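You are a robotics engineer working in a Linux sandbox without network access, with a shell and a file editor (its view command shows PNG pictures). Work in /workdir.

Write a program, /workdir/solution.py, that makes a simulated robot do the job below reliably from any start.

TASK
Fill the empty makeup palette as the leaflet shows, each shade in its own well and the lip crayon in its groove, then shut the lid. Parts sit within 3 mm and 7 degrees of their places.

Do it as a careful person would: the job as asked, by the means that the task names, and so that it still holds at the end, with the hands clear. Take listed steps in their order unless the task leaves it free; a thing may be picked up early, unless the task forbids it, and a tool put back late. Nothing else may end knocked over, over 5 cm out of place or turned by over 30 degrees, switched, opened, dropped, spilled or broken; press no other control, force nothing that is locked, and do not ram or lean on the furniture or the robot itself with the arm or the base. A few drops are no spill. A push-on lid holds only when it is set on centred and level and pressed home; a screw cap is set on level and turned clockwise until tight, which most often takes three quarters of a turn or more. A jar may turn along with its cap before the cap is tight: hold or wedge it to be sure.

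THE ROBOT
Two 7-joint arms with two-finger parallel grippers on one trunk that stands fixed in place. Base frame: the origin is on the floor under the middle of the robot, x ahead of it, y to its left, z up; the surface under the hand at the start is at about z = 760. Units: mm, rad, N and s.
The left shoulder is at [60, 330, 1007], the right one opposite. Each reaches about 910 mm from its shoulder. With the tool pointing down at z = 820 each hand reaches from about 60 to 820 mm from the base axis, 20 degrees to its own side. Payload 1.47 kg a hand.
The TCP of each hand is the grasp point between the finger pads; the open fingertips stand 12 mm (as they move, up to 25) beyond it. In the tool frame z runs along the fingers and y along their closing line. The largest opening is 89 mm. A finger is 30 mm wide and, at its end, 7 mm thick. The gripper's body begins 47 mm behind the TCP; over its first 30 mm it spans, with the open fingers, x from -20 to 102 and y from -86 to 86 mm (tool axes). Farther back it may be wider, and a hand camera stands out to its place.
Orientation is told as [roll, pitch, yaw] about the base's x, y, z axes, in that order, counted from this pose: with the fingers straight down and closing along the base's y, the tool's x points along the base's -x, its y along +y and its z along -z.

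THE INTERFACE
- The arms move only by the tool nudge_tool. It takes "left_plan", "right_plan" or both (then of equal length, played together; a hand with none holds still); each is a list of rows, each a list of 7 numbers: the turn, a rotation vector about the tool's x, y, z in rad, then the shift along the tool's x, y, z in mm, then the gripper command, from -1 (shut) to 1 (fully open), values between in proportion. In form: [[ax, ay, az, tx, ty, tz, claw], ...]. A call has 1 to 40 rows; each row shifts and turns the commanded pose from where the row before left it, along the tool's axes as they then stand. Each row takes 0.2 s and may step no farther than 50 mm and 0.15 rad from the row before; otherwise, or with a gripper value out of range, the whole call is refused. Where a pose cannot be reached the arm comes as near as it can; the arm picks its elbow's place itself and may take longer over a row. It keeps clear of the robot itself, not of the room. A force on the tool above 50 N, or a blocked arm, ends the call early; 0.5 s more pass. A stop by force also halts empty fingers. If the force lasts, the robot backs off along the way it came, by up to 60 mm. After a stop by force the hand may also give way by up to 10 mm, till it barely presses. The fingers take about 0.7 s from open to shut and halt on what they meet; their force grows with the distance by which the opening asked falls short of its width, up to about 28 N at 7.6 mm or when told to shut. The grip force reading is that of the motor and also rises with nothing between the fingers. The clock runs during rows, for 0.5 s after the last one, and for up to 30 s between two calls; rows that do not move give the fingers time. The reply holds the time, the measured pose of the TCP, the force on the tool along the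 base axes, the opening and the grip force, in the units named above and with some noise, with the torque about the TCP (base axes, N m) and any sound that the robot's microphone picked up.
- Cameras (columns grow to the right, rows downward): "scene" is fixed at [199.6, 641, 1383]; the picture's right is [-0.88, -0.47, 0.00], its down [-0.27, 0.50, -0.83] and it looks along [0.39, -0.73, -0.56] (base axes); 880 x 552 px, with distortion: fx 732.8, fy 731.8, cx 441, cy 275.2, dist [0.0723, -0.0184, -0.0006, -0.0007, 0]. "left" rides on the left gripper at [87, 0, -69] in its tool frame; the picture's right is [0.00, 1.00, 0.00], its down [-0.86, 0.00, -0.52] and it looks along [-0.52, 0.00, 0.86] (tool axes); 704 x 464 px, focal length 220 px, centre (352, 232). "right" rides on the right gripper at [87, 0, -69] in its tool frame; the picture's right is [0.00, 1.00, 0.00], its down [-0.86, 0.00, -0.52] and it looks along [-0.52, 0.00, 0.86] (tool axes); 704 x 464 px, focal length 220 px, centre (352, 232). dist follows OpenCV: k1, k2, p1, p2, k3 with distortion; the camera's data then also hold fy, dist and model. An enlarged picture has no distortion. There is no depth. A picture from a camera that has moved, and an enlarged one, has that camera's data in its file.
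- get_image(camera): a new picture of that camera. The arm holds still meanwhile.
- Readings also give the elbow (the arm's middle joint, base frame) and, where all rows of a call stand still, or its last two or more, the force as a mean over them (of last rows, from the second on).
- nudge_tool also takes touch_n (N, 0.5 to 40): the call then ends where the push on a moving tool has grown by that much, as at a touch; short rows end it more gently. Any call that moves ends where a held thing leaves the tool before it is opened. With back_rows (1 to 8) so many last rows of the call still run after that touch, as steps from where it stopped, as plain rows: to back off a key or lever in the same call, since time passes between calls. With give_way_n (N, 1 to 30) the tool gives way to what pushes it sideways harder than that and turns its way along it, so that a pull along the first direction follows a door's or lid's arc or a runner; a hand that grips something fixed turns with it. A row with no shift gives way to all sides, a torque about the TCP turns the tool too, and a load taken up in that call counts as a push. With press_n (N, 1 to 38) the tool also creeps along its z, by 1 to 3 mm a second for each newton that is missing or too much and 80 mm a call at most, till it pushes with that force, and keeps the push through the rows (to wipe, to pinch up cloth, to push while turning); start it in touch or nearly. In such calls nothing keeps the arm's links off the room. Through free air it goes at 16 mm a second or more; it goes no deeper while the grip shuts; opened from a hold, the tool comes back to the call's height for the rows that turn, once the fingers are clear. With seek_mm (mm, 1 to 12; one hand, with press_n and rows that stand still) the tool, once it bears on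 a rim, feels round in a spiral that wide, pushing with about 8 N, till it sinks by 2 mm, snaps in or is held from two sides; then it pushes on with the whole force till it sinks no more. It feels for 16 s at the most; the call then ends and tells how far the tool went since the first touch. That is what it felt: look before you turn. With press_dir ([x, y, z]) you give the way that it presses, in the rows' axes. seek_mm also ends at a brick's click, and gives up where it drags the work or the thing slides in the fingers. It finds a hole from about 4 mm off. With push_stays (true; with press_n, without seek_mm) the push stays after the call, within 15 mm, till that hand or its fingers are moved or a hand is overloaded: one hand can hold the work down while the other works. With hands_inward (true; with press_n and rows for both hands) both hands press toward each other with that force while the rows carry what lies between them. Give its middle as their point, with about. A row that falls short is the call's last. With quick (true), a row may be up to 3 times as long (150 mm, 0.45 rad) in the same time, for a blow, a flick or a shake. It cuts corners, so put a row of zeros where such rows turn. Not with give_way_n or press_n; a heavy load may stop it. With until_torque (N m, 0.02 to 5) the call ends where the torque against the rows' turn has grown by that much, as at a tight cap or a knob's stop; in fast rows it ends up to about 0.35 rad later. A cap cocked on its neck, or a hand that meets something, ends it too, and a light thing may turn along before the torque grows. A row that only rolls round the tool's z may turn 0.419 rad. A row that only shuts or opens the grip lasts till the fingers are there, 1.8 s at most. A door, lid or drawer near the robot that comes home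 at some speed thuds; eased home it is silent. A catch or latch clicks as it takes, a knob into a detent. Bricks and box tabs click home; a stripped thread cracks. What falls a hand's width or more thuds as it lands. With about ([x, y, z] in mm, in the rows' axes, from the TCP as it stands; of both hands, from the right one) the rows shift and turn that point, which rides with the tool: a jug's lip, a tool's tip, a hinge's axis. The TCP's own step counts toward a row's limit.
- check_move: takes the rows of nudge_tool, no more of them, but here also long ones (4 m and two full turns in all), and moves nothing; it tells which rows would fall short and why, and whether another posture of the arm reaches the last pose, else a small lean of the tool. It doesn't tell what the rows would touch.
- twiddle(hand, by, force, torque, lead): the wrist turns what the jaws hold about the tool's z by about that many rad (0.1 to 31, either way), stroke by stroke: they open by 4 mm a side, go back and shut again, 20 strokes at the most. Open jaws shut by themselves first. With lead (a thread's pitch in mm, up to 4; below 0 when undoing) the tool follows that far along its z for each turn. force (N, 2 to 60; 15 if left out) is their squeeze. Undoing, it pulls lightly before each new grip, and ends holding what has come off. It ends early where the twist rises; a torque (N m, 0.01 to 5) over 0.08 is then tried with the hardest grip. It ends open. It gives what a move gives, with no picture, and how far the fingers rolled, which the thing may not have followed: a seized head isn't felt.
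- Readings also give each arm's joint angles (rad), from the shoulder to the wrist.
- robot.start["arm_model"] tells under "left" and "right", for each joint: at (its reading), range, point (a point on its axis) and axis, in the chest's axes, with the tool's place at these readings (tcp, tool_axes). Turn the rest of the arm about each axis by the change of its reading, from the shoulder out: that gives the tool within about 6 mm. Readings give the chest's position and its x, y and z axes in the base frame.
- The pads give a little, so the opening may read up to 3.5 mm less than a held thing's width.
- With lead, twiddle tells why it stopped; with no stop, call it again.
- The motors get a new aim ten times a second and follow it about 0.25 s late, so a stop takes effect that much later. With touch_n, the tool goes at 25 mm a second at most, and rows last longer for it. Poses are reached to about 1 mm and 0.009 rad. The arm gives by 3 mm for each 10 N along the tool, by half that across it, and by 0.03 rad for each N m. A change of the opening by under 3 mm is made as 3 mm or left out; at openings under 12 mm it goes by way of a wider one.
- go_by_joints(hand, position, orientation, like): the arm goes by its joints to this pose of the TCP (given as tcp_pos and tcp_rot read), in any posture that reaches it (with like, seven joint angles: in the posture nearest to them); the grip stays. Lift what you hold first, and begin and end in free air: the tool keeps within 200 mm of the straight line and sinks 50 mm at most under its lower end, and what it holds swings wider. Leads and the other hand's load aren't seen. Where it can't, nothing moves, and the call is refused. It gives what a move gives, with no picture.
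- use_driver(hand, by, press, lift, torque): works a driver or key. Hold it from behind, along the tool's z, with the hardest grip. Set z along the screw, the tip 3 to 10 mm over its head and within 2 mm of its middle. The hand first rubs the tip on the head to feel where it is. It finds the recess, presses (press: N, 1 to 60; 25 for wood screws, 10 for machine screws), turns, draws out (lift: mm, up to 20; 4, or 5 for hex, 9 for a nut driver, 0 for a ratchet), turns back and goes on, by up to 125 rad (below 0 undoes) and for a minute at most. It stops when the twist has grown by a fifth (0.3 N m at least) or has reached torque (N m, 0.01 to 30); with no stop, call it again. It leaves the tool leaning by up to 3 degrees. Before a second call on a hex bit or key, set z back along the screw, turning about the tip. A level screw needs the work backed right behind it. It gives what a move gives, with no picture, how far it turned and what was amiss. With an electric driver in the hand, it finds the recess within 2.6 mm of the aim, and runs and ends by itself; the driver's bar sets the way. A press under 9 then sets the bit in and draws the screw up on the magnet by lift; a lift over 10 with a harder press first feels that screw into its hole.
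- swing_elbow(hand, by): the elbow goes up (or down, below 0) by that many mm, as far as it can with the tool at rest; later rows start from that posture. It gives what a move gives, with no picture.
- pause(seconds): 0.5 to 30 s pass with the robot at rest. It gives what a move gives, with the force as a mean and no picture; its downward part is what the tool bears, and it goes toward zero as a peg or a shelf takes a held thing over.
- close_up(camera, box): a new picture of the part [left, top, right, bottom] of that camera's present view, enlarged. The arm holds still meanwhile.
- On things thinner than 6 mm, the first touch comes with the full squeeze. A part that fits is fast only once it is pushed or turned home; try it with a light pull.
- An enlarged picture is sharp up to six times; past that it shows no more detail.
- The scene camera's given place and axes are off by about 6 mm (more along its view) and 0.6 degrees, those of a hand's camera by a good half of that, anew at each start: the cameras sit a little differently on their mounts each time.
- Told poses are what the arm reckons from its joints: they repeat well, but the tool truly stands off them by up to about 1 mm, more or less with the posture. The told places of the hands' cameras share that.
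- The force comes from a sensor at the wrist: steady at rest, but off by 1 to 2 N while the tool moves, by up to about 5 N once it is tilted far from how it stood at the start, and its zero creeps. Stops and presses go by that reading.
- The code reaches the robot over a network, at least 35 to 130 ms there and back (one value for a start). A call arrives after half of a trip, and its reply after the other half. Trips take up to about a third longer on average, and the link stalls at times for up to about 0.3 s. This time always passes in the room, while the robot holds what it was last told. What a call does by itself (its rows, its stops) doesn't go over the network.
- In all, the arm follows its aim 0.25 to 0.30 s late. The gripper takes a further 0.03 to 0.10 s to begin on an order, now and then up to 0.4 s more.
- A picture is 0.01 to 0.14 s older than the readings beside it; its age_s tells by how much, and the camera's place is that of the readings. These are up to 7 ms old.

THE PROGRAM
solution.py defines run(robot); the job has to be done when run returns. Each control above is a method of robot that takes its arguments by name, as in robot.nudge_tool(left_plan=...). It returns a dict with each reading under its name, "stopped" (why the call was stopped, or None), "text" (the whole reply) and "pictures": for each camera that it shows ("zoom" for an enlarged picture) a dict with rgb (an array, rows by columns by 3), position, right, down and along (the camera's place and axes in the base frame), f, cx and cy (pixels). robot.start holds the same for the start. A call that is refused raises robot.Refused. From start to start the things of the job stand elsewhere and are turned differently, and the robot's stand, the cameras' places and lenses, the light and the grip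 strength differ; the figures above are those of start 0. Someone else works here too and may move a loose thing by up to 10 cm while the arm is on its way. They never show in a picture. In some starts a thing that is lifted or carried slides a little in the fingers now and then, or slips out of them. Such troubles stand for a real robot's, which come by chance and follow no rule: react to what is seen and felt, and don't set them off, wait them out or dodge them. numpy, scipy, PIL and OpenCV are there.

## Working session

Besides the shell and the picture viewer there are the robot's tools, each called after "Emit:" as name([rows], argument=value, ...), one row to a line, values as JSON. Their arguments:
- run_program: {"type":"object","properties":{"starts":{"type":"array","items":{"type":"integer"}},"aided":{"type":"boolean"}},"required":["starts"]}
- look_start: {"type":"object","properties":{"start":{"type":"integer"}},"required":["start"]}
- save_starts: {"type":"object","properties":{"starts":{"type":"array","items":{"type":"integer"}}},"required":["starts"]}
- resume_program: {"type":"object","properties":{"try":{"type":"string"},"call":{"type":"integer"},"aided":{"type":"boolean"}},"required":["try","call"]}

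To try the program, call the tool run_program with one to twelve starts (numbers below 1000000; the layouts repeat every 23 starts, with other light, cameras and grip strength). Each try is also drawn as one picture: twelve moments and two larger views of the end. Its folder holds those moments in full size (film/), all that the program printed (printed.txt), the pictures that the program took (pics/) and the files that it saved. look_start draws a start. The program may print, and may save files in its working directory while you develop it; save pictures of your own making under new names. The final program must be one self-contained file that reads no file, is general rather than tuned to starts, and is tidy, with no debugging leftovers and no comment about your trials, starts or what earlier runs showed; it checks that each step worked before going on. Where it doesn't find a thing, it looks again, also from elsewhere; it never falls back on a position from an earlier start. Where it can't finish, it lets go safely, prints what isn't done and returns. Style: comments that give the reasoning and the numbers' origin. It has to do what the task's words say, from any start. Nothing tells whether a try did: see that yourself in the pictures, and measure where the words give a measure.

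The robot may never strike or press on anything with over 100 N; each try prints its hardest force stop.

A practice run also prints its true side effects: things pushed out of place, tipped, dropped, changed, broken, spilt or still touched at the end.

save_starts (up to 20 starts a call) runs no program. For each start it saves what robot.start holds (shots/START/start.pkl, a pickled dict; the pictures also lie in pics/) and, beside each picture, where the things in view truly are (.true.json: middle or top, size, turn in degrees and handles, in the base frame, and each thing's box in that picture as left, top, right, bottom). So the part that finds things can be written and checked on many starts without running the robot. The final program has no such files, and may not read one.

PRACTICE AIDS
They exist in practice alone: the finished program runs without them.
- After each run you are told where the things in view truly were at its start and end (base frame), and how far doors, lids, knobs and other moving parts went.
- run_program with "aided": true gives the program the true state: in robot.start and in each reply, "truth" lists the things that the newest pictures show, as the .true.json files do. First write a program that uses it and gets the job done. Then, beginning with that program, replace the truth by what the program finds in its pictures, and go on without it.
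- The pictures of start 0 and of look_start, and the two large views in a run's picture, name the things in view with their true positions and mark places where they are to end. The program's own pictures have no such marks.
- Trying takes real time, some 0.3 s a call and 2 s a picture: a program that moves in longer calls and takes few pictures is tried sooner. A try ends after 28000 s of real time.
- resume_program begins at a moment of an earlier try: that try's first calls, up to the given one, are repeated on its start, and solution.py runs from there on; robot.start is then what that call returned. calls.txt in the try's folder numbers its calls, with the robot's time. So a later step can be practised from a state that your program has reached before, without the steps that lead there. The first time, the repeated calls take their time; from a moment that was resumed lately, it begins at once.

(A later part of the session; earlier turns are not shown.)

Emit:
run_program(starts=[213,214,215,216,217,218,219,220,221,222,223,224])

```text
start 213: the program ran to its end; ended at 760 s after 510 calls; force stops 0; side effects: none; picture: runs/070_start213/film.png
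truly, at the start (base frame, mm): refill case middle [637.0, -120.0, 773.0], turned -90.0 degrees; eyeshadow refill middle [488.0, -354.0, 773.0], turned 145.0 degrees; eyeshadow refill middle [686.0, 73.0, 773.0], turned 11.0 degrees; eyeshadow refill middle [478.0, 24.0, 773.0], turned -100.0 degrees; eyeshadow refill middle [663.0, 135.0, 773.0], turned 102.0 degrees; eyeshadow refill middle [681.0, -363.0, 773.0], turned -48.0 degrees; eyeshadow refill middle [535.0, -178.0, 773.0], turned 13.0 degrees; eyeshadow refill middle [550.0, 87.0, 773.0], turned -106.0 degrees; eyeshadow refill middle [472.0, -252.0, 773.0], turned 97.0 degrees; blush refill middle [477.0, 141.0, 773.0], turned 105.0 degrees; blush refill middle [576.0, -398.0, 771.0], turned -159.0 degrees; lip crayon middle [526.0, -65.0, 773.0], turned 114.0 degrees; project board middle [602.0, -120.0, 765.0], turned -90.0 degrees; refill case lid middle [746.0, -120.0, 833.0], turned to 120.0 degrees (shut 0.0, open 120.0); bangle middle [656.0, 240.0, 765.0], turned -123.0 degrees; swatch card middle [765.0, -560.0, 760.0], turned -84.0 degrees
truly, at the end (base frame, mm): refill case middle [637.0, -120.0, 773.0], turned -90.0 degrees; eyeshadow refill middle [672.0, -32.0, 781.0], turned -180.0 degrees; eyeshadow refill middle [673.0, -74.0, 781.0], turned 1.0 degrees; eyeshadow refill middle [672.0, -116.0, 781.0], turned -90.0 degrees; eyeshadow refill middle [672.0, -158.0, 781.0], turned 89.0 degrees; eyeshadow refill middle [626.0, -33.0, 781.0], turned -90.0 degrees; eyeshadow refill middle [627.0, -75.0, 781.0], turned 0.0 degrees; eyeshadow refill middle [627.0, -116.0, 781.0], turned -90.0 degrees; eyeshadow refill middle [626.0, -158.0, 781.0], turned 90.0 degrees; blush refill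 middle [672.0, -205.0, 781.0], turned 107.0 degrees; blush refill middle [626.0, -206.0, 781.0], turned 170.0 degrees; lip crayon middle [591.0, -95.0, 781.0], turned 90.0 degrees; bangle middle [656.0, 240.0, 765.0], turned -123.0 degrees
truly, parts that move: refill case lid turns from 0 (shut) to 120 (open) degrees: 120 at the start, -0 to 120 on the way, -0 at the end; mirror light knob turns from 0 (shut) to 120 (open) degrees: 0 at the start, 0 to 0 on the way, 0 at the end; mirror head turns from 0 (shut) to 180 (open) degrees: 0 at the start, 0 to 0 on the way, 0 at the end

start 214: the program ran to its end; ended at 705 s after 498 calls; force stops 0; side effects: none; picture: runs/070_start214/film.png
truly, at the start (base frame, mm): refill case middle [537.0, 30.0, 773.0], turned -90.0 degrees; eyeshadow refill middle [353.0, -133.0, 770.0], turned -87.0 degrees; eyeshadow refill middle [392.0, 116.0, 773.0], turned 144.0 degrees; eyeshadow refill middle [468.0, -204.0, 773.0], turned 99.0 degrees; eyeshadow refill middle [507.0, 307.0, 771.0], turned -101.0 degrees; eyeshadow refill middle [372.0, -191.0, 773.0], turned -148.0 degrees; eyeshadow refill middle [372.0, 239.0, 773.0], turned 73.0 degrees; eyeshadow refill middle [423.0, 287.0, 773.0], turned -79.0 degrees; eyeshadow refill middle [439.0, -40.0, 773.0], turned 168.0 degrees; blush refill middle [435.0, 175.0, 773.0], turned 142.0 degrees; blush refill middle [593.0, -197.0, 773.0], turned -176.0 degrees; lip crayon middle [397.0, 30.0, 773.0], turned -90.0 degrees; project board middle [502.0, 30.0, 765.0], turned -90.0 degrees; refill case lid middle [646.0, 30.0, 833.0], turned to 120.0 degrees (shut 0.0, open 120.0); mirror head middle [878.0, -216.0, 1088.0], turned to 0.0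 degrees (shut 0.0, open 180.0)
truly, at the end (base frame, mm): refill case middle [537.0, 30.0, 773.0], turned -90.0 degrees; eyeshadow refill middle [572.0, 118.0, 781.0], turned -90.0 degrees; eyeshadow refill middle [572.0, 76.0, 781.0], turned -180.0 degrees; eyeshadow refill middle [572.0, 33.0, 781.0], turned 90.0 degrees; eyeshadow refill middle [572.0, -8.0, 781.0], turned 180.0 degrees; eyeshadow refill middle [526.0, 118.0, 781.0], turned -180.0 degrees; eyeshadow refill middle [526.0, 76.0, 781.0], turned 90.0 degrees; eyeshadow refill middle [526.0, 34.0, 781.0], turned -90.0 degrees; eyeshadow refill middle [526.0, -8.0, 781.0], turned -179.0 degrees; blush refill middle [572.0, -55.0, 781.0], turned 143.0 degrees; blush refill middle [527.0, -55.0, 781.0], turned -176.0 degrees; lip crayon middle [491.0, 55.0, 781.0], turned -90.0 degrees; bangle middle [524.0, 427.0, 765.0], turned -128.0 degrees; swatch card middle [665.0, -410.0, 760.0], turned -84.0 degrees; brush washing bowl middle [702.0, 405.0, 788.0], turned -5.0 degrees; palette lid middle [695.0, -515.0, 771.0], turned to -0.0 degrees (shut 0.0, open 135.0)
truly, parts that move: refill case lid turns from 0 (shut) to 120 (open) degrees: 120 at the start, -0 to 120 on the way, -0 at the end; mirror head turns from 0 (shut) to 180 (open) degrees: 0 at the start, 0 to 0 on the way, 0 at the end; palette lid turns from 0 (shut) to 135 (open) degrees: -0 at the start, -0 to -0 on the way, -0 at the end; mirror light knob turns from 0 (shut) to 120 (open) degrees: 0 at the start, 0 to 0 on the way, 0 at the end

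start 215: the program ran to its end; ended at 608 s after 398 calls; force stops 0; side effects: none; picture: runs/070_start215/film.png
truly, at the start (base frame, mm): refill case middle [637.0, -120.0, 773.0], turned -90.0 degrees; eyeshadow refill middle [557.0, -289.0, 773.0], turned -125.0 degrees; eyeshadow refill middle [640.0, 169.0, 770.0], turned 51.0 degrees; eyeshadow refill middle [509.0, -349.0, 773.0], turned 89.0 degrees; eyeshadow refill middle [476.0, 104.0, 773.0], turned -163.0 degrees; eyeshadow refill middle [499.0, -400.0, 771.0], turned 49.0 degrees; eyeshadow refill middle [541.0, -160.0, 773.0], turned -171.0 degrees; eyeshadow refill middle [549.0, 171.0, 767.0], turned 158.0 degrees; eyeshadow refill middle [492.0, -212.0, 773.0], turned 98.0 degrees; blush refill middle [692.0, 115.0, 773.0], turned -90.0 degrees; blush refill middle [615.0, -356.0, 773.0], turned 71.0 degrees; lip crayon middle [487.0, -21.0, 773.0], turned 44.0 degrees; project board middle [602.0, -120.0, 765.0], turned -90.0 degrees
truly, at the end (base frame, mm): refill case middle [637.0, -120.0, 773.0], turned -90.0 degrees; eyeshadow refill middle [672.0, -31.0, 781.0], turned -90.0 degrees; eyeshadow refill middle [672.0, -74.0, 781.0], turned 1.0 degrees; eyeshadow refill middle [672.0, -116.0, 781.0], turned -180.0 degrees; eyeshadow refill middle [672.0, -157.0, 781.0], turned 180.0 degrees; eyeshadow refill middle [626.0, -32.0, 781.0], turned 90.0 degrees; eyeshadow refill middle [626.0, -73.0, 781.0], turned 180.0 degrees; eyeshadow refill middle [626.0, -115.0, 781.0], turned 180.0 degrees; eyeshadow refill middle [627.0, -157.0, 781.0], turned 90.0 degrees; blush refill middle [672.0, -205.0, 781.0], turned -107.0 degrees; blush refill middle [626.0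, -205.0, 781.0], turned 72.0 degrees; lip crayon middle [591.0, -94.0, 781.0], turned 90.0 degrees; bangle middle [651.0, 330.0, 765.0], turned -69.0 degrees
truly, parts that move: refill case lid turns from 0 (shut) to 120 (open) degrees: 120 at the start, -0 to 120 on the way, -0 at the end; mirror light knob turns from 0 (shut) to 120 (open) degrees: 0 at the start, 0 to 0 on the way, 0 at the end; mirror head turns from 0 (shut) to 180 (open) degrees: 0 at the start, 0 to 0 on the way, 0 at the end

start 216: the program ran to its end; ended at 632 s after 400 calls; force stops 0; side effects: none; picture: runs/070_start216/film.png
truly, at the start (base frame, mm): refill case middle [637.0, 80.0, 773.0], turned -90.0 degrees; eyeshadow refill middle [548.0, -205.0, 770.0], turned 48.0 degrees; eyeshadow refill middle [494.0, 318.0, 773.0], turned -99.0 degrees; eyeshadow refill middle [584.0, -95.0, 773.0], turned -29.0 degrees; eyeshadow refill middle [518.0, 171.0, 773.0], turned -64.0 degrees; eyeshadow refill middle [620.0, 232.0, 773.0], turned 18.0 degrees; eyeshadow refill middle [719.0, 323.0, 773.0], turned -162.0 degrees; eyeshadow refill middle [464.0, 62.0, 772.0], turned 104.0 degrees; eyeshadow refill middle [694.0, -180.0, 773.0], turned 31.0 degrees; blush refill middle [462.0, 243.0, 772.0], turned 42.0 degrees; blush refill middle [462.0, -101.0, 772.0], turned 144.0 degrees; lip crayon middle [524.0, 43.0, 773.0], turned 77.0 degrees
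truly, at the end (base frame, mm): refill case middle [637.0, 80.0, 773.0], turned -90.0 degrees; eyeshadow refill middle [672.0, 168.0, 781.0], turned 90.0 degrees; eyeshadow refill middle [672.0, 125.0, 781.0], turned -180.0 degrees; eyeshadow refill middle [672.0, 84.0, 781.0], turned -90.0 degrees; eyeshadow refill middle [671.0, 42.0, 781.0], turned -90.0 degrees; eyeshadow refill middle [626.0, 167.0, 781.0], turned 0.0 degrees; eyeshadow refill middle [625.0, 126.0, 781.0], turned -180.0 degrees; eyeshadow refill middle [625.0, 83.0, 781.0], turned 90.0 degrees; eyeshadow refill middle [626.0, 41.0, 781.0], turned 0.0 degrees; blush refill middle [671.0, -5.0, 781.0], turned -169.0 degrees; blush refill middle [625.0, -6.0, 781.0], turned 146.0 degrees; lip crayon middle [591.0, 105.0, 781.0], turned 90.0 degrees; bangle middle [688.0, 516.0, 765.0], turned -69.0 degrees
truly, parts that move: refill case lid turns from 0 (shut) to 120 (open) degrees: 120 at the start, -0 to 120 on the way, -0 at the end; mirror light knob turns from 0 (shut) to 120 (open) degrees: 0 at the start, 0 to 0 on the way, 0 at the end; mirror head turns from 0 (shut) to 180 (open) degrees: 0 at the start, 0 to 0 on the way, 0 at the end

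start 217: the program ran to its end; ended at 757 s after 497 calls; force stops 0; side effects: none; picture: runs/070_start217/film.png
truly, at the start (base frame, mm): refill case middle [587.0, 30.0, 773.0], turned -90.0 degrees; eyeshadow refill middle [494.0, -21.0, 773.0], turned -92.0 degrees; eyeshadow refill middle [404.0, 59.0, 770.0], turned 89.0 degrees; eyeshadow refill middle [635.0, -163.0, 773.0], turned 124.0 degrees; eyeshadow refill middle [461.0, 228.0, 773.0], turned -169.0 degrees; eyeshadow refill middle [659.0, -239.0, 773.0], turned 74.0 degrees; eyeshadow refill middle [668.0, 201.0, 773.0], turned 13.0 degrees; eyeshadow refill middle [518.0, 284.0, 773.0], turned 27.0 degrees; eyeshadow refill middle [508.0, -229.0, 773.0], turned -61.0 degrees; blush refill middle [409.0, 222.0, 771.0], turned -76.0 degrees; blush refill middle [434.0, -138.0, 773.0], turned 124.0 degrees; lip crayon middle [457.0, 120.0, 773.0], turned 81.0 degrees; project board middle [552.0, 30.0, 765.0], turned -90.0 degrees; bangle middle [583.0, 404.0, 765.0], turned -125.0 degrees; refill case lid middle [696.0, 30.0, 833.0], turned to 120.0 degrees (shut 0.0, open 120.0)
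truly, at the end (base frame, mm): refill case middle [588.0, 30.0, 773.0], turned -90.0 degrees; eyeshadow refill middle [622.0, 118.0, 781.0], turned -90.0 degrees; eyeshadow refill middle [622.0, 76.0, 781.0], turned 90.0 degrees; eyeshadow refill middle [623.0, 34.0, 781.0], turned -180.0 degrees; eyeshadow refill middle [622.0, -8.0, 781.0], turned 180.0 degrees; eyeshadow refill middle [577.0, 117.0, 781.0], turned 90.0 degrees; eyeshadow refill middle [576.0, 76.0, 781.0], turned 0.0 degrees; eyeshadow refill middle [577.0, 33.0, 781.0], turned 0.0 degrees; eyeshadow refill middle [576.0, -8.0, 781.0], turned -90.0 degrees; blush refill middle [622.0, -55.0, 781.0], turned -76.0 degrees; blush refill middle [577.0, -55.0, 781.0], turned 124.0 degrees; lip crayon middle [542.0, 56.0, 781.0], turned 90.0 degrees; bangle middle [583.0, 404.0, 765.0], turned -125.0 degrees; swatch card middle [715.0, -410.0, 760.0], turned -84.0 degrees; palette lid middle [745.0, -515.0, 771.0], turned to -0.0 degrees (shut 0.0, open 135.0); brush washing bowl middle [767.0, 412.0, 788.0], turned 2.0 degrees
truly, parts that move: refill case lid turns from 0 (shut) to 120 (open) degrees: 120 at the start, -0 to 120 on the way, -0 at the end; palette lid turns from 0 (shut) to 135 (open) degrees: -0 at the start, -0 to -0 on the way, -0 at the end; mirror light knob turns from 0 (shut) to 120 (open) degrees: 0 at the start, 0 to 0 on the way, 0 at the end; mirror head turns from 0 (shut) to 180 (open) degrees: 0 at the start, 0 to 0 on the way, 0 at the end

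start 218: the program ran to its end; ended at 623 s after 428 calls; force stops 0; side effects: none; picture: runs/070_start218/film.png
truly, at the start (base frame, mm): refill case middle [637.0, -70.0, 773.0], turned -90.0 degrees; eyeshadow refill middle [534.0, -322.0, 773.0], turned 65.0 degrees; eyeshadow refill middle [564.0, 96.0, 773.0], turned -143.0 degrees; eyeshadow refill middle [515.0, -157.0, 773.0], turned 143.0 degrees; eyeshadow refill middle [656.0, 171.0, 773.0], turned 10.0 degrees; eyeshadow refill middle [650.0, -264.0, 773.0], turned -22.0 degrees; eyeshadow refill middle [641.0, 85.0, 773.0], turned -154.0 degrees; eyeshadow refill middle [479.0, 199.0, 773.0], turned -151.0 degrees; eyeshadow refill middle [588.0, -358.0, 770.0], turned -111.0 degrees; blush refill middle [505.0, 83.0, 773.0], turned -131.0 degrees; blush refill middle [480.0, -297.0, 773.0], turned 92.0 degrees; lip crayon middle [497.0, -70.0, 773.0], turned -90.0 degrees; bangle middle [639.0, 310.0, 765.0], turned -125.0 degrees; project board middle [602.0, -70.0, 765.0], turned -90.0 degrees; refill case lid middle [746.0, -70.0, 833.0], turned to 120.0 degrees (shut 0.0, open 120.0)
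truly, at the end (base frame, mm): refill case middle [637.0, -70.0, 773.0], turned -90.0 degrees; eyeshadow refill middle [672.0, 19.0, 781.0], turned 90.0 degrees; eyeshadow refill middle [672.0, -23.0, 781.0], turned -90.0 degrees; eyeshadow refill middle [672.0, -65.0, 781.0], turned 180.0 degrees; eyeshadow refill middle [672.0, -108.0, 781.0], turned -1.0 degrees; eyeshadow refill middle [627.0, 18.0, 781.0], turned 1.0 degrees; eyeshadow refill middle [627.0, -24.0, 781.0], turned 180.0 degrees; eyeshadow refill middle [626.0, -66.0, 781.0], turned 180.0 degrees; eyeshadow refill middle [626.0, -108.0, 781.0], turned -90.0 degrees; blush refill middle [672.0, -154.0, 781.0], turned -132.0 degrees; blush refill middle [626.0, -155.0, 781.0], turned 92.0 degrees; lip crayon middle [591.0, -45.0, 781.0], turned -90.0 degrees; bangle middle [639.0, 310.0, 765.0], turned -125.0 degrees
truly, parts that move: refill case lid turns from 0 (shut) to 120 (open) degrees: 120 at the start, -0 to 120 on the way, -0 at the end; mirror light knob turns from 0 (shut) to 120 (open) degrees: 0 at the start, 0 to 0 on the way, 0 at the end; mirror head turns from 0 (shut) to 180 (open) degrees: 0 at the start, 0 to 0 on the way, 0 at the end; silver hair clip arm turns from 0 (shut) to 24 (open) degrees: -0 at the start, -0 to -0 on the way, -0 at the end; palette lid turns from 0 (shut) to 135 (open) degrees: -0 at the start, -0 to -0 on the way, -0 at the end

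start 219: the program ran to its end; ended at 797 s after 486 calls; force stops 0; side effects: none; picture: runs/070_start219/film.png
truly, at the start (base frame, mm): refill case middle [687.0, -70.0, 773.0], turned -90.0 degrees; eyeshadow refill middle [664.0, -257.0, 773.0], turned 127.0 degrees; eyeshadow refill middle [718.0, 145.0, 773.0], turned -127.0 degrees; eyeshadow refill middle [514.0, -163.0, 772.0], turned 35.0 degrees; eyeshadow refill middle [738.0, 221.0, 769.0], turned -55.0 degrees; eyeshadow refill middle [512.0, -222.0, 772.0], turned 16.0 degrees; eyeshadow refill middle [553.0, 36.0, 773.0], turned 55.0 degrees; eyeshadow refill middle [627.0, 149.0, 773.0], turned -118.0 degrees; eyeshadow refill middle [562.0, -295.0, 773.0], turned 147.0 degrees; blush refill middle [677.0, 203.0, 772.0], turned -5.0 degrees; blush refill middle [628.0, -360.0, 767.0], turned 5.0 degrees; lip crayon middle [578.0, -113.0, 773.0], turned 107.0 degrees; project board middle [652.0, -70.0, 765.0], turned -90.0 degrees; refill case lid middle [796.0, -70.0, 833.0], turned to 120.0 degrees (shut 0.0, open 120.0)
truly, at the end (base frame, mm): refill case middle [687.0, -70.0, 773.0], turned -90.0 degrees; eyeshadow refill middle [723.0, 18.0, 781.0], turned 90.0 degrees; eyeshadow refill middle [723.0, -24.0, 781.0], turned -90.0 degrees; eyeshadow refill middle [722.0, -66.0, 781.0], turned 180.0 degrees; eyeshadow refill middle [723.0, -108.0, 781.0], turned -90.0 degrees; eyeshadow refill middle [677.0, 18.0, 781.0], turned 90.0 degrees; eyeshadow refill middle [676.0, -24.0, 781.0], turned 90.0 degrees; eyeshadow refill middle [677.0, -65.0, 781.0], turned -90.0 degrees; eyeshadow refill middle [677.0, -107.0, 781.0], turned 180.0 degrees; blush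 refill middle [722.0, -155.0, 781.0], turned -4.0 degrees; blush refill middle [676.0, -155.0, 781.0], turned 5.0 degrees; lip crayon middle [642.0, -46.0, 781.0], turned 90.0 degrees; bangle middle [725.0, 367.0, 765.0], turned -58.0 degrees
truly, parts that move: refill case lid turns from 0 (shut) to 120 (open) degrees: 120 at the start, -0 to 120 on the way, -0 at the end; mirror light knob turns from 0 (shut) to 120 (open) degrees: 0 at the start, 0 to 0 on the way, 0 at the end; mirror head turns from 0 (shut) to 180 (open) degrees: 0 at the start, 0 to 0 on the way, 0 at the end; palette lid turns from 0 (shut) to 135 (open) degrees: -0 at the start, -0 to -0 on the way, -0 at the end

start 220: the program ran to its end; ended at 901 s after 588 calls; force stops 0; side effects: none; picture: runs/070_start220/film.png
truly, at the start (base frame, mm): refill case middle [679.0, -63.0, 773.0], turned -89.0 degrees; eyeshadow refill middle [522.0, -265.0, 773.0], turned 104.0 degrees; eyeshadow refill middle [578.0, 116.0, 773.0], turned -162.0 degrees; eyeshadow refill middle [731.0, -232.0, 773.0], turned -147.0 degrees; eyeshadow refill middle [756.0, 179.0, 773.0], turned -67.0 degrees; eyeshadow refill middle [773.0, -318.0, 773.0], turned 140.0 degrees; eyeshadow refill middle [531.0, 35.0, 773.0], turned 176.0 degrees; eyeshadow refill middle [688.0, 178.0, 773.0], turned 7.0 degrees; eyeshadow refill middle [573.0, -290.0, 773.0], turned 161.0 degrees; blush refill middle [603.0, 219.0, 770.0], turned -112.0 degrees; blush refill middle [679.0, -249.0, 773.0], turned 92.0 degrees; lip crayon middle [568.0, -88.0, 773.0], turned -49.0 degrees
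truly, at the end (base frame, mm): refill case middle [680.0, -63.0, 773.0], turned -89.0 degrees; eyeshadow refill middle [714.0, 26.0, 781.0], turned 91.0 degrees; eyeshadow refill middle [714.0, -16.0, 781.0], turned -179.0 degrees; eyeshadow refill middle [714.0, -58.0, 781.0], turned -179.0 degrees; eyeshadow refill middle [715.0, -100.0, 781.0], turned -90.0 degrees; eyeshadow refill middle [668.0, 25.0, 781.0], turned -179.0 degrees; eyeshadow refill middle [668.0, -17.0, 781.0], turned -180.0 degrees; eyeshadow refill middle [669.0, -59.0, 781.0], turned 1.0 degrees; eyeshadow refill middle [669.0, -101.0, 781.0], turned -179.0 degrees; blush refill middle [715.0, -147.0, 781.0], turned -112.0 degrees; blush refill middle [670.0, -148.0, 781.0], turned 93.0 degrees; lip crayon middle [634.0, -39.0, 781.0], turned -89.0 degrees; bangle middle [687.0, 348.0, 765.0], turned -92.0 degrees
truly, parts that move: refill case lid turns from 0 (shut) to 120 (open) degrees: 120 at the start, -0 to 120 on the way, -0 at the end; mirror light knob turns from 0 (shut) to 120 (open) degrees: 0 at the start, 0 to 0 on the way, 0 at the end; mirror head turns from 0 (shut) to 180 (open) degrees: 0 at the start, 0 to 0 on the way, 0 at the end

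start 221: the program ran to its end; ended at 532 s after 347 calls; force stops 0; side effects: none; picture: runs/070_start221/film.png
truly, at the start (base frame, mm): refill case middle [637.0, 80.0, 773.0], turned -90.0 degrees; eyeshadow refill middle [477.0, -154.0, 773.0], turned -153.0 degrees; eyeshadow refill middle [692.0, 248.0, 773.0], turned -90.0 degrees; eyeshadow refill middle [686.0, -159.0, 773.0], turned -103.0 degrees; eyeshadow refill middle [503.0, 292.0, 773.0], turned 138.0 degrees; eyeshadow refill middle [725.0, -209.0, 767.0], turned 12.0 degrees; eyeshadow refill middle [501.0, 234.0, 773.0], turned 146.0 degrees; eyeshadow refill middle [565.0, 245.0, 773.0], turned -143.0 degrees; eyeshadow refill middle [535.0, -157.0, 773.0], turned -96.0 degrees; blush refill middle [630.0, 252.0, 773.0], turned 135.0 degrees; blush refill middle [477.0, -22.0, 773.0], turned -82.0 degrees; lip crayon middle [497.0, 80.0, 773.0], turned -90.0 degrees; project board middle [602.0, 80.0, 765.0], turned -90.0 degrees
truly, at the end (base frame, mm): refill case middle [637.0, 80.0, 773.0], turned -90.0 degrees; eyeshadow refill middle [672.0, 168.0, 781.0], turned -180.0 degrees; eyeshadow refill middle [672.0, 126.0, 781.0], turned -180.0 degrees; eyeshadow refill middle [672.0, 84.0, 781.0], turned -90.0 degrees; eyeshadow refill middle [673.0, 41.0, 781.0], turned 90.0 degrees; eyeshadow refill middle [626.0, 167.0, 781.0], turned 0.0 degrees; eyeshadow refill middle [626.0, 125.0, 781.0], turned -180.0 degrees; eyeshadow refill middle [626.0, 83.0, 781.0], turned 180.0 degrees; eyeshadow refill middle [626.0, 41.0, 781.0], turned -90.0 degrees; blush refill middle [672.0, -6.0, 781.0], turned 121.0 degrees; blush refill middle [627.0, -5.0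, 781.0], turned -80.0 degrees; lip crayon middle [591.0, 104.0, 781.0], turned -90.0 degrees; bangle middle [661.0, 462.0, 765.0], turned -60.0 degrees
truly, parts that move: refill case lid turns from 0 (shut) to 120 (open) degrees: 120 at the start, -0 to 120 on the way, -0 at the end; mirror light knob turns from 0 (shut) to 120 (open) degrees: 0 at the start, 0 to 0 on the way, 0 at the end; mirror head turns from 0 (shut) to 180 (open) degrees: 0 at the start, 0 to 0 on the way, 0 at the end

start 222: the program ran to its end; ended at 622 s after 408 calls; force stops 0; side effects: none; picture: runs/070_start222/film.png
truly, at the start (base frame, mm): refill case middle [587.0, -20.0, 773.0], turned -90.0 degrees; eyeshadow refill middle [435.0, -258.0, 773.0], turned -136.0 degrees; eyeshadow refill middle [584.0, 263.0, 770.0], turned 7.0 degrees; eyeshadow refill middle [473.0, -155.0, 773.0], turned -87.0 degrees; eyeshadow refill middle [660.0, 179.0, 773.0], turned 179.0 degrees; eyeshadow refill middle [422.0, -132.0, 773.0], turned -108.0 degrees; eyeshadow refill middle [430.0, 106.0, 773.0], turned 149.0 degrees; eyeshadow refill middle [582.0, 183.0, 773.0], turned -87.0 degrees; eyeshadow refill middle [627.0, -309.0, 770.0], turned -26.0 degrees; blush refill middle [432.0, 185.0, 773.0], turned -4.0 degrees; blush refill middle [649.0, -193.0, 773.0], turned 128.0 degrees; lip crayon middle [528.0, -236.0, 773.0], turned -96.0 degrees; project board middle [552.0, -20.0, 765.0], turned -90.0 degrees; refill case lid middle [696.0, -20.0, 833.0], turned to 120.0 degrees (shut 0.0, open 120.0); bangle middle [599.0, 370.0, 765.0], turned -81.0 degrees; palette leaflet middle [799.0, 76.0, 893.0], turned -90.0 degrees
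truly, at the end (base frame, mm): refill case middle [588.0, -20.0, 773.0], turned -90.0 degrees; eyeshadow refill middle [623.0, 69.0, 781.0], turned -90.0 degrees; eyeshadow refill middle [623.0, 26.0, 781.0], turned -89.0 degrees; eyeshadow refill middle [623.0, -15.0, 781.0], turned -90.0 degrees; eyeshadow refill middle [624.0, -58.0, 781.0], turned 90.0 degrees; eyeshadow refill middle [577.0, 69.0, 781.0], turned -90.0 degrees; eyeshadow refill middle [577.0, 26.0, 781.0], turned 180.0 degrees; eyeshadow refill middle [578.0, -16.0, 781.0], turned -90.0 degrees; eyeshadow refill middle [578.0, -57.0, 781.0], turned 0.0 degrees; blush refill middle [623.0, -105.0, 781.0], turned -5.0 degrees; blush refill middle [578.0, -104.0, 781.0], turned 126.0 degrees; lip crayon middle [542.0, 6.0, 781.0], turned -90.0 degrees; bangle middle [599.0, 370.0, 765.0], turned -81.0 degrees; swatch card middle [715.0, -460.0, 760.0], turned -84.0 degrees; brush washing bowl middle [759.0, 366.0, 789.0], turned 3.0 degrees; palette lid middle [745.0, -565.0, 771.0], turned to -0.0 degrees (shut 0.0, open 135.0)
truly, parts that move: refill case lid turns from 0 (shut) to 120 (open) degrees: 120 at the start, 0 to 120 on the way, -0 at the end; palette lid turns from 0 (shut) to 135 (open) degrees: -0 at the start, -0 to -0 on the way, -0 at the end; mirror light knob turns from 0 (shut) to 120 (open) degrees: 0 at the start, 0 to 0 on the way, 0 at the end

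start 223: the program ran to its end; ended at 566 s after 351 calls; force stops 0; side effects: none; picture: runs/070_start223/film.png
truly, at the start (base frame, mm): refill case middle [587.0, 30.0, 773.0], turned -90.0 degrees; eyeshadow refill middle [593.0, -132.0, 773.0], turned -170.0 degrees; eyeshadow refill middle [494.0, 229.0, 773.0], turned 143.0 degrees; eyeshadow refill middle [516.0, -209.0, 773.0], turned -11.0 degrees; eyeshadow refill middle [529.0, 315.0, 770.0], turned -56.0 degrees; eyeshadow refill middle [439.0, -57.0, 773.0], turned 160.0 degrees; eyeshadow refill middle [647.0, 281.0, 773.0], turned -46.0 degrees; eyeshadow refill middle [487.0, 14.0, 773.0], turned -88.0 degrees; eyeshadow refill middle [533.0, -150.0, 773.0], turned 58.0 degrees; blush refill middle [425.0, 277.0, 773.0], turned -52.0 degrees; blush refill middle [435.0, -195.0, 773.0], turned -22.0 degrees; lip crayon middle [452.0, 104.0, 773.0], turned -40.0 degrees; project board middle [552.0, 30.0, 765.0], turned -90.0 degrees; refill case lid middle [696.0, 30.0, 833.0], turned to 120.0 degrees (shut 0.0, open 120.0); bangle middle [589.0, 425.0, 765.0], turned -77.0 degrees; palette leaflet middle [800.0, 105.0, 893.0], turned -90.0 degrees
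truly, at the end (base frame, mm): refill case middle [588.0, 30.0, 773.0], turned -90.0 degrees; eyeshadow refill middle [622.0, 118.0, 781.0], turned -180.0 degrees; eyeshadow refill middle [622.0, 75.0, 781.0], turned 90.0 degrees; eyeshadow refill middle [622.0, 33.0, 781.0], turned 0.0 degrees; eyeshadow refill middle [623.0, -8.0, 781.0], turned -90.0 degrees; eyeshadow refill middle [577.0, 117.0, 781.0], turned -180.0 degrees; eyeshadow refill middle [577.0, 75.0, 781.0], turned -90.0 degrees; eyeshadow refill middle [577.0, 33.0, 781.0], turned -90.0 degrees; eyeshadow refill middle [577.0, -9.0, 781.0], turned 90.0 degrees; blush refill middle [623.0, -55.0, 781.0], turned -67.0 degrees; blush refill middle [577.0, -56.0, 781.0], turned -23.0 degrees; lip crayon middle [541.0, 54.0, 781.0], turned -90.0 degrees; bangle middle [589.0, 425.0, 765.0], turned -77.0 degrees; swatch card middle [715.0, -410.0, 760.0], turned -84.0 degrees; palette lid middle [745.0, -515.0, 771.0], turned to -0.0 degrees (shut 0.0, open 135.0); eyeshadow palette middle [745.0, -515.0, 764.0], turned -35.0 degrees
truly, parts that move: refill case lid turns from 0 (shut) to 120 (open) degrees: 120 at the start, -0 to 120 on the way, -0 at the end; palette lid turns from 0 (shut) to 135 (open) degrees: -0 at the start, -0 to -0 on the way, -0 at the end; mirror light knob turns from 0 (shut) to 120 (open) degrees: 0 at the start, 0 to 0 on the way, 0 at the end; silver hair clip arm turns from 0 (shut) to 24 (open) degrees: -0 at the start, -0 to -0 on the way, -0 at the end

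start 224: the program ran to its end; ended at 647 s after 427 calls; force stops 0; side effects: none; picture: runs/070_start224/film.png
truly, at the start (base frame, mm): refill case middle [635.0, -68.0, 773.0], turned -90.0 degrees; eyeshadow refill middle [620.0, -235.0, 773.0], turned -74.0 degrees; eyeshadow refill middle [530.0, 144.0, 773.0], turned 113.0 degrees; eyeshadow refill middle [529.0, -317.0, 773.0], turned 3.0 degrees; eyeshadow refill middle [532.0, 51.0, 773.0], turned 24.0 degrees; eyeshadow refill middle [599.0, -287.0, 773.0], turned 151.0 degrees; eyeshadow refill middle [535.0, -169.0, 773.0], turned 47.0 degrees; eyeshadow refill middle [678.0, 107.0, 773.0], turned -14.0 degrees; eyeshadow refill middle [690.0, -228.0, 773.0], turned 169.0 degrees; blush refill middle [670.0, 172.0, 773.0], turned -86.0 degrees; blush refill middle [475.0, 37.0, 773.0], turned -73.0 degrees; lip crayon middle [512.0, -224.0, 773.0], turned -4.0 degrees; project board middle [600.0, -68.0, 765.0], turned -90.0 degrees
truly, at the end (base frame, mm): refill case middle [635.0, -68.0, 773.0], turned -90.0 degrees; eyeshadow refill middle [670.0, 20.0, 781.0], turned 0.0 degrees; eyeshadow refill middle [670.0, -22.0, 781.0], turned 89.0 degrees; eyeshadow refill middle [669.0, -64.0, 781.0], turned 90.0 degrees; eyeshadow refill middle [670.0, -106.0, 781.0], turned 0.0 degrees; eyeshadow refill middle [624.0, 19.0, 781.0], turned 179.0 degrees; eyeshadow refill middle [625.0, -23.0, 781.0], turned 90.0 degrees; eyeshadow refill middle [624.0, -65.0, 781.0], turned -1.0 degrees; eyeshadow refill middle [624.0, -106.0, 781.0], turned 180.0 degrees; blush refill middle [669.0, -154.0, 781.0], turned -87.0 degrees; blush refill middle [624.0, -153.0, 781.0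], turned -75.0 degrees; lip crayon middle [590.0, -44.0, 781.0], turned -90.0 degrees; bangle middle [679.0, 316.0, 765.0], turned -82.0 degrees
truly, parts that move: refill case lid turns from 0 (shut) to 120 (open) degrees: 120 at the start, -0 to 120 on the way, -0 at the end; mirror light knob turns from 0 (shut) to 120 (open) degrees: 0 at the start, 0 to 0 on the way, 0 at the end; mirror head turns from 0 (shut) to 180 (open) degrees: 0 at the start, 0 to 0 on the way, 0 at the end
```

```bash
cd /workdir && cmp final.py solution.py && cp final.py final_v70.py && rm -rf src_v70 && cp -r src src_v70 && wc -c runs/070_*/printed.txt | tail -14
```

```text
0 runs/070_start213/printed.txt
0 runs/070_start214/printed.txt
0 runs/070_start215/printed.txt
0 runs/070_start216/printed.txt
0 runs/070_start217/printed.txt
0 runs/070_start218/printed.txt
0 runs/070_start219/printed.txt
0 runs/070_start220/printed.txt
0 runs/070_start221/printed.txt
0 runs/070_start222/printed.txt
0 runs/070_start223/printed.txt
0 runs/070_start224/printed.txt
0 total
```

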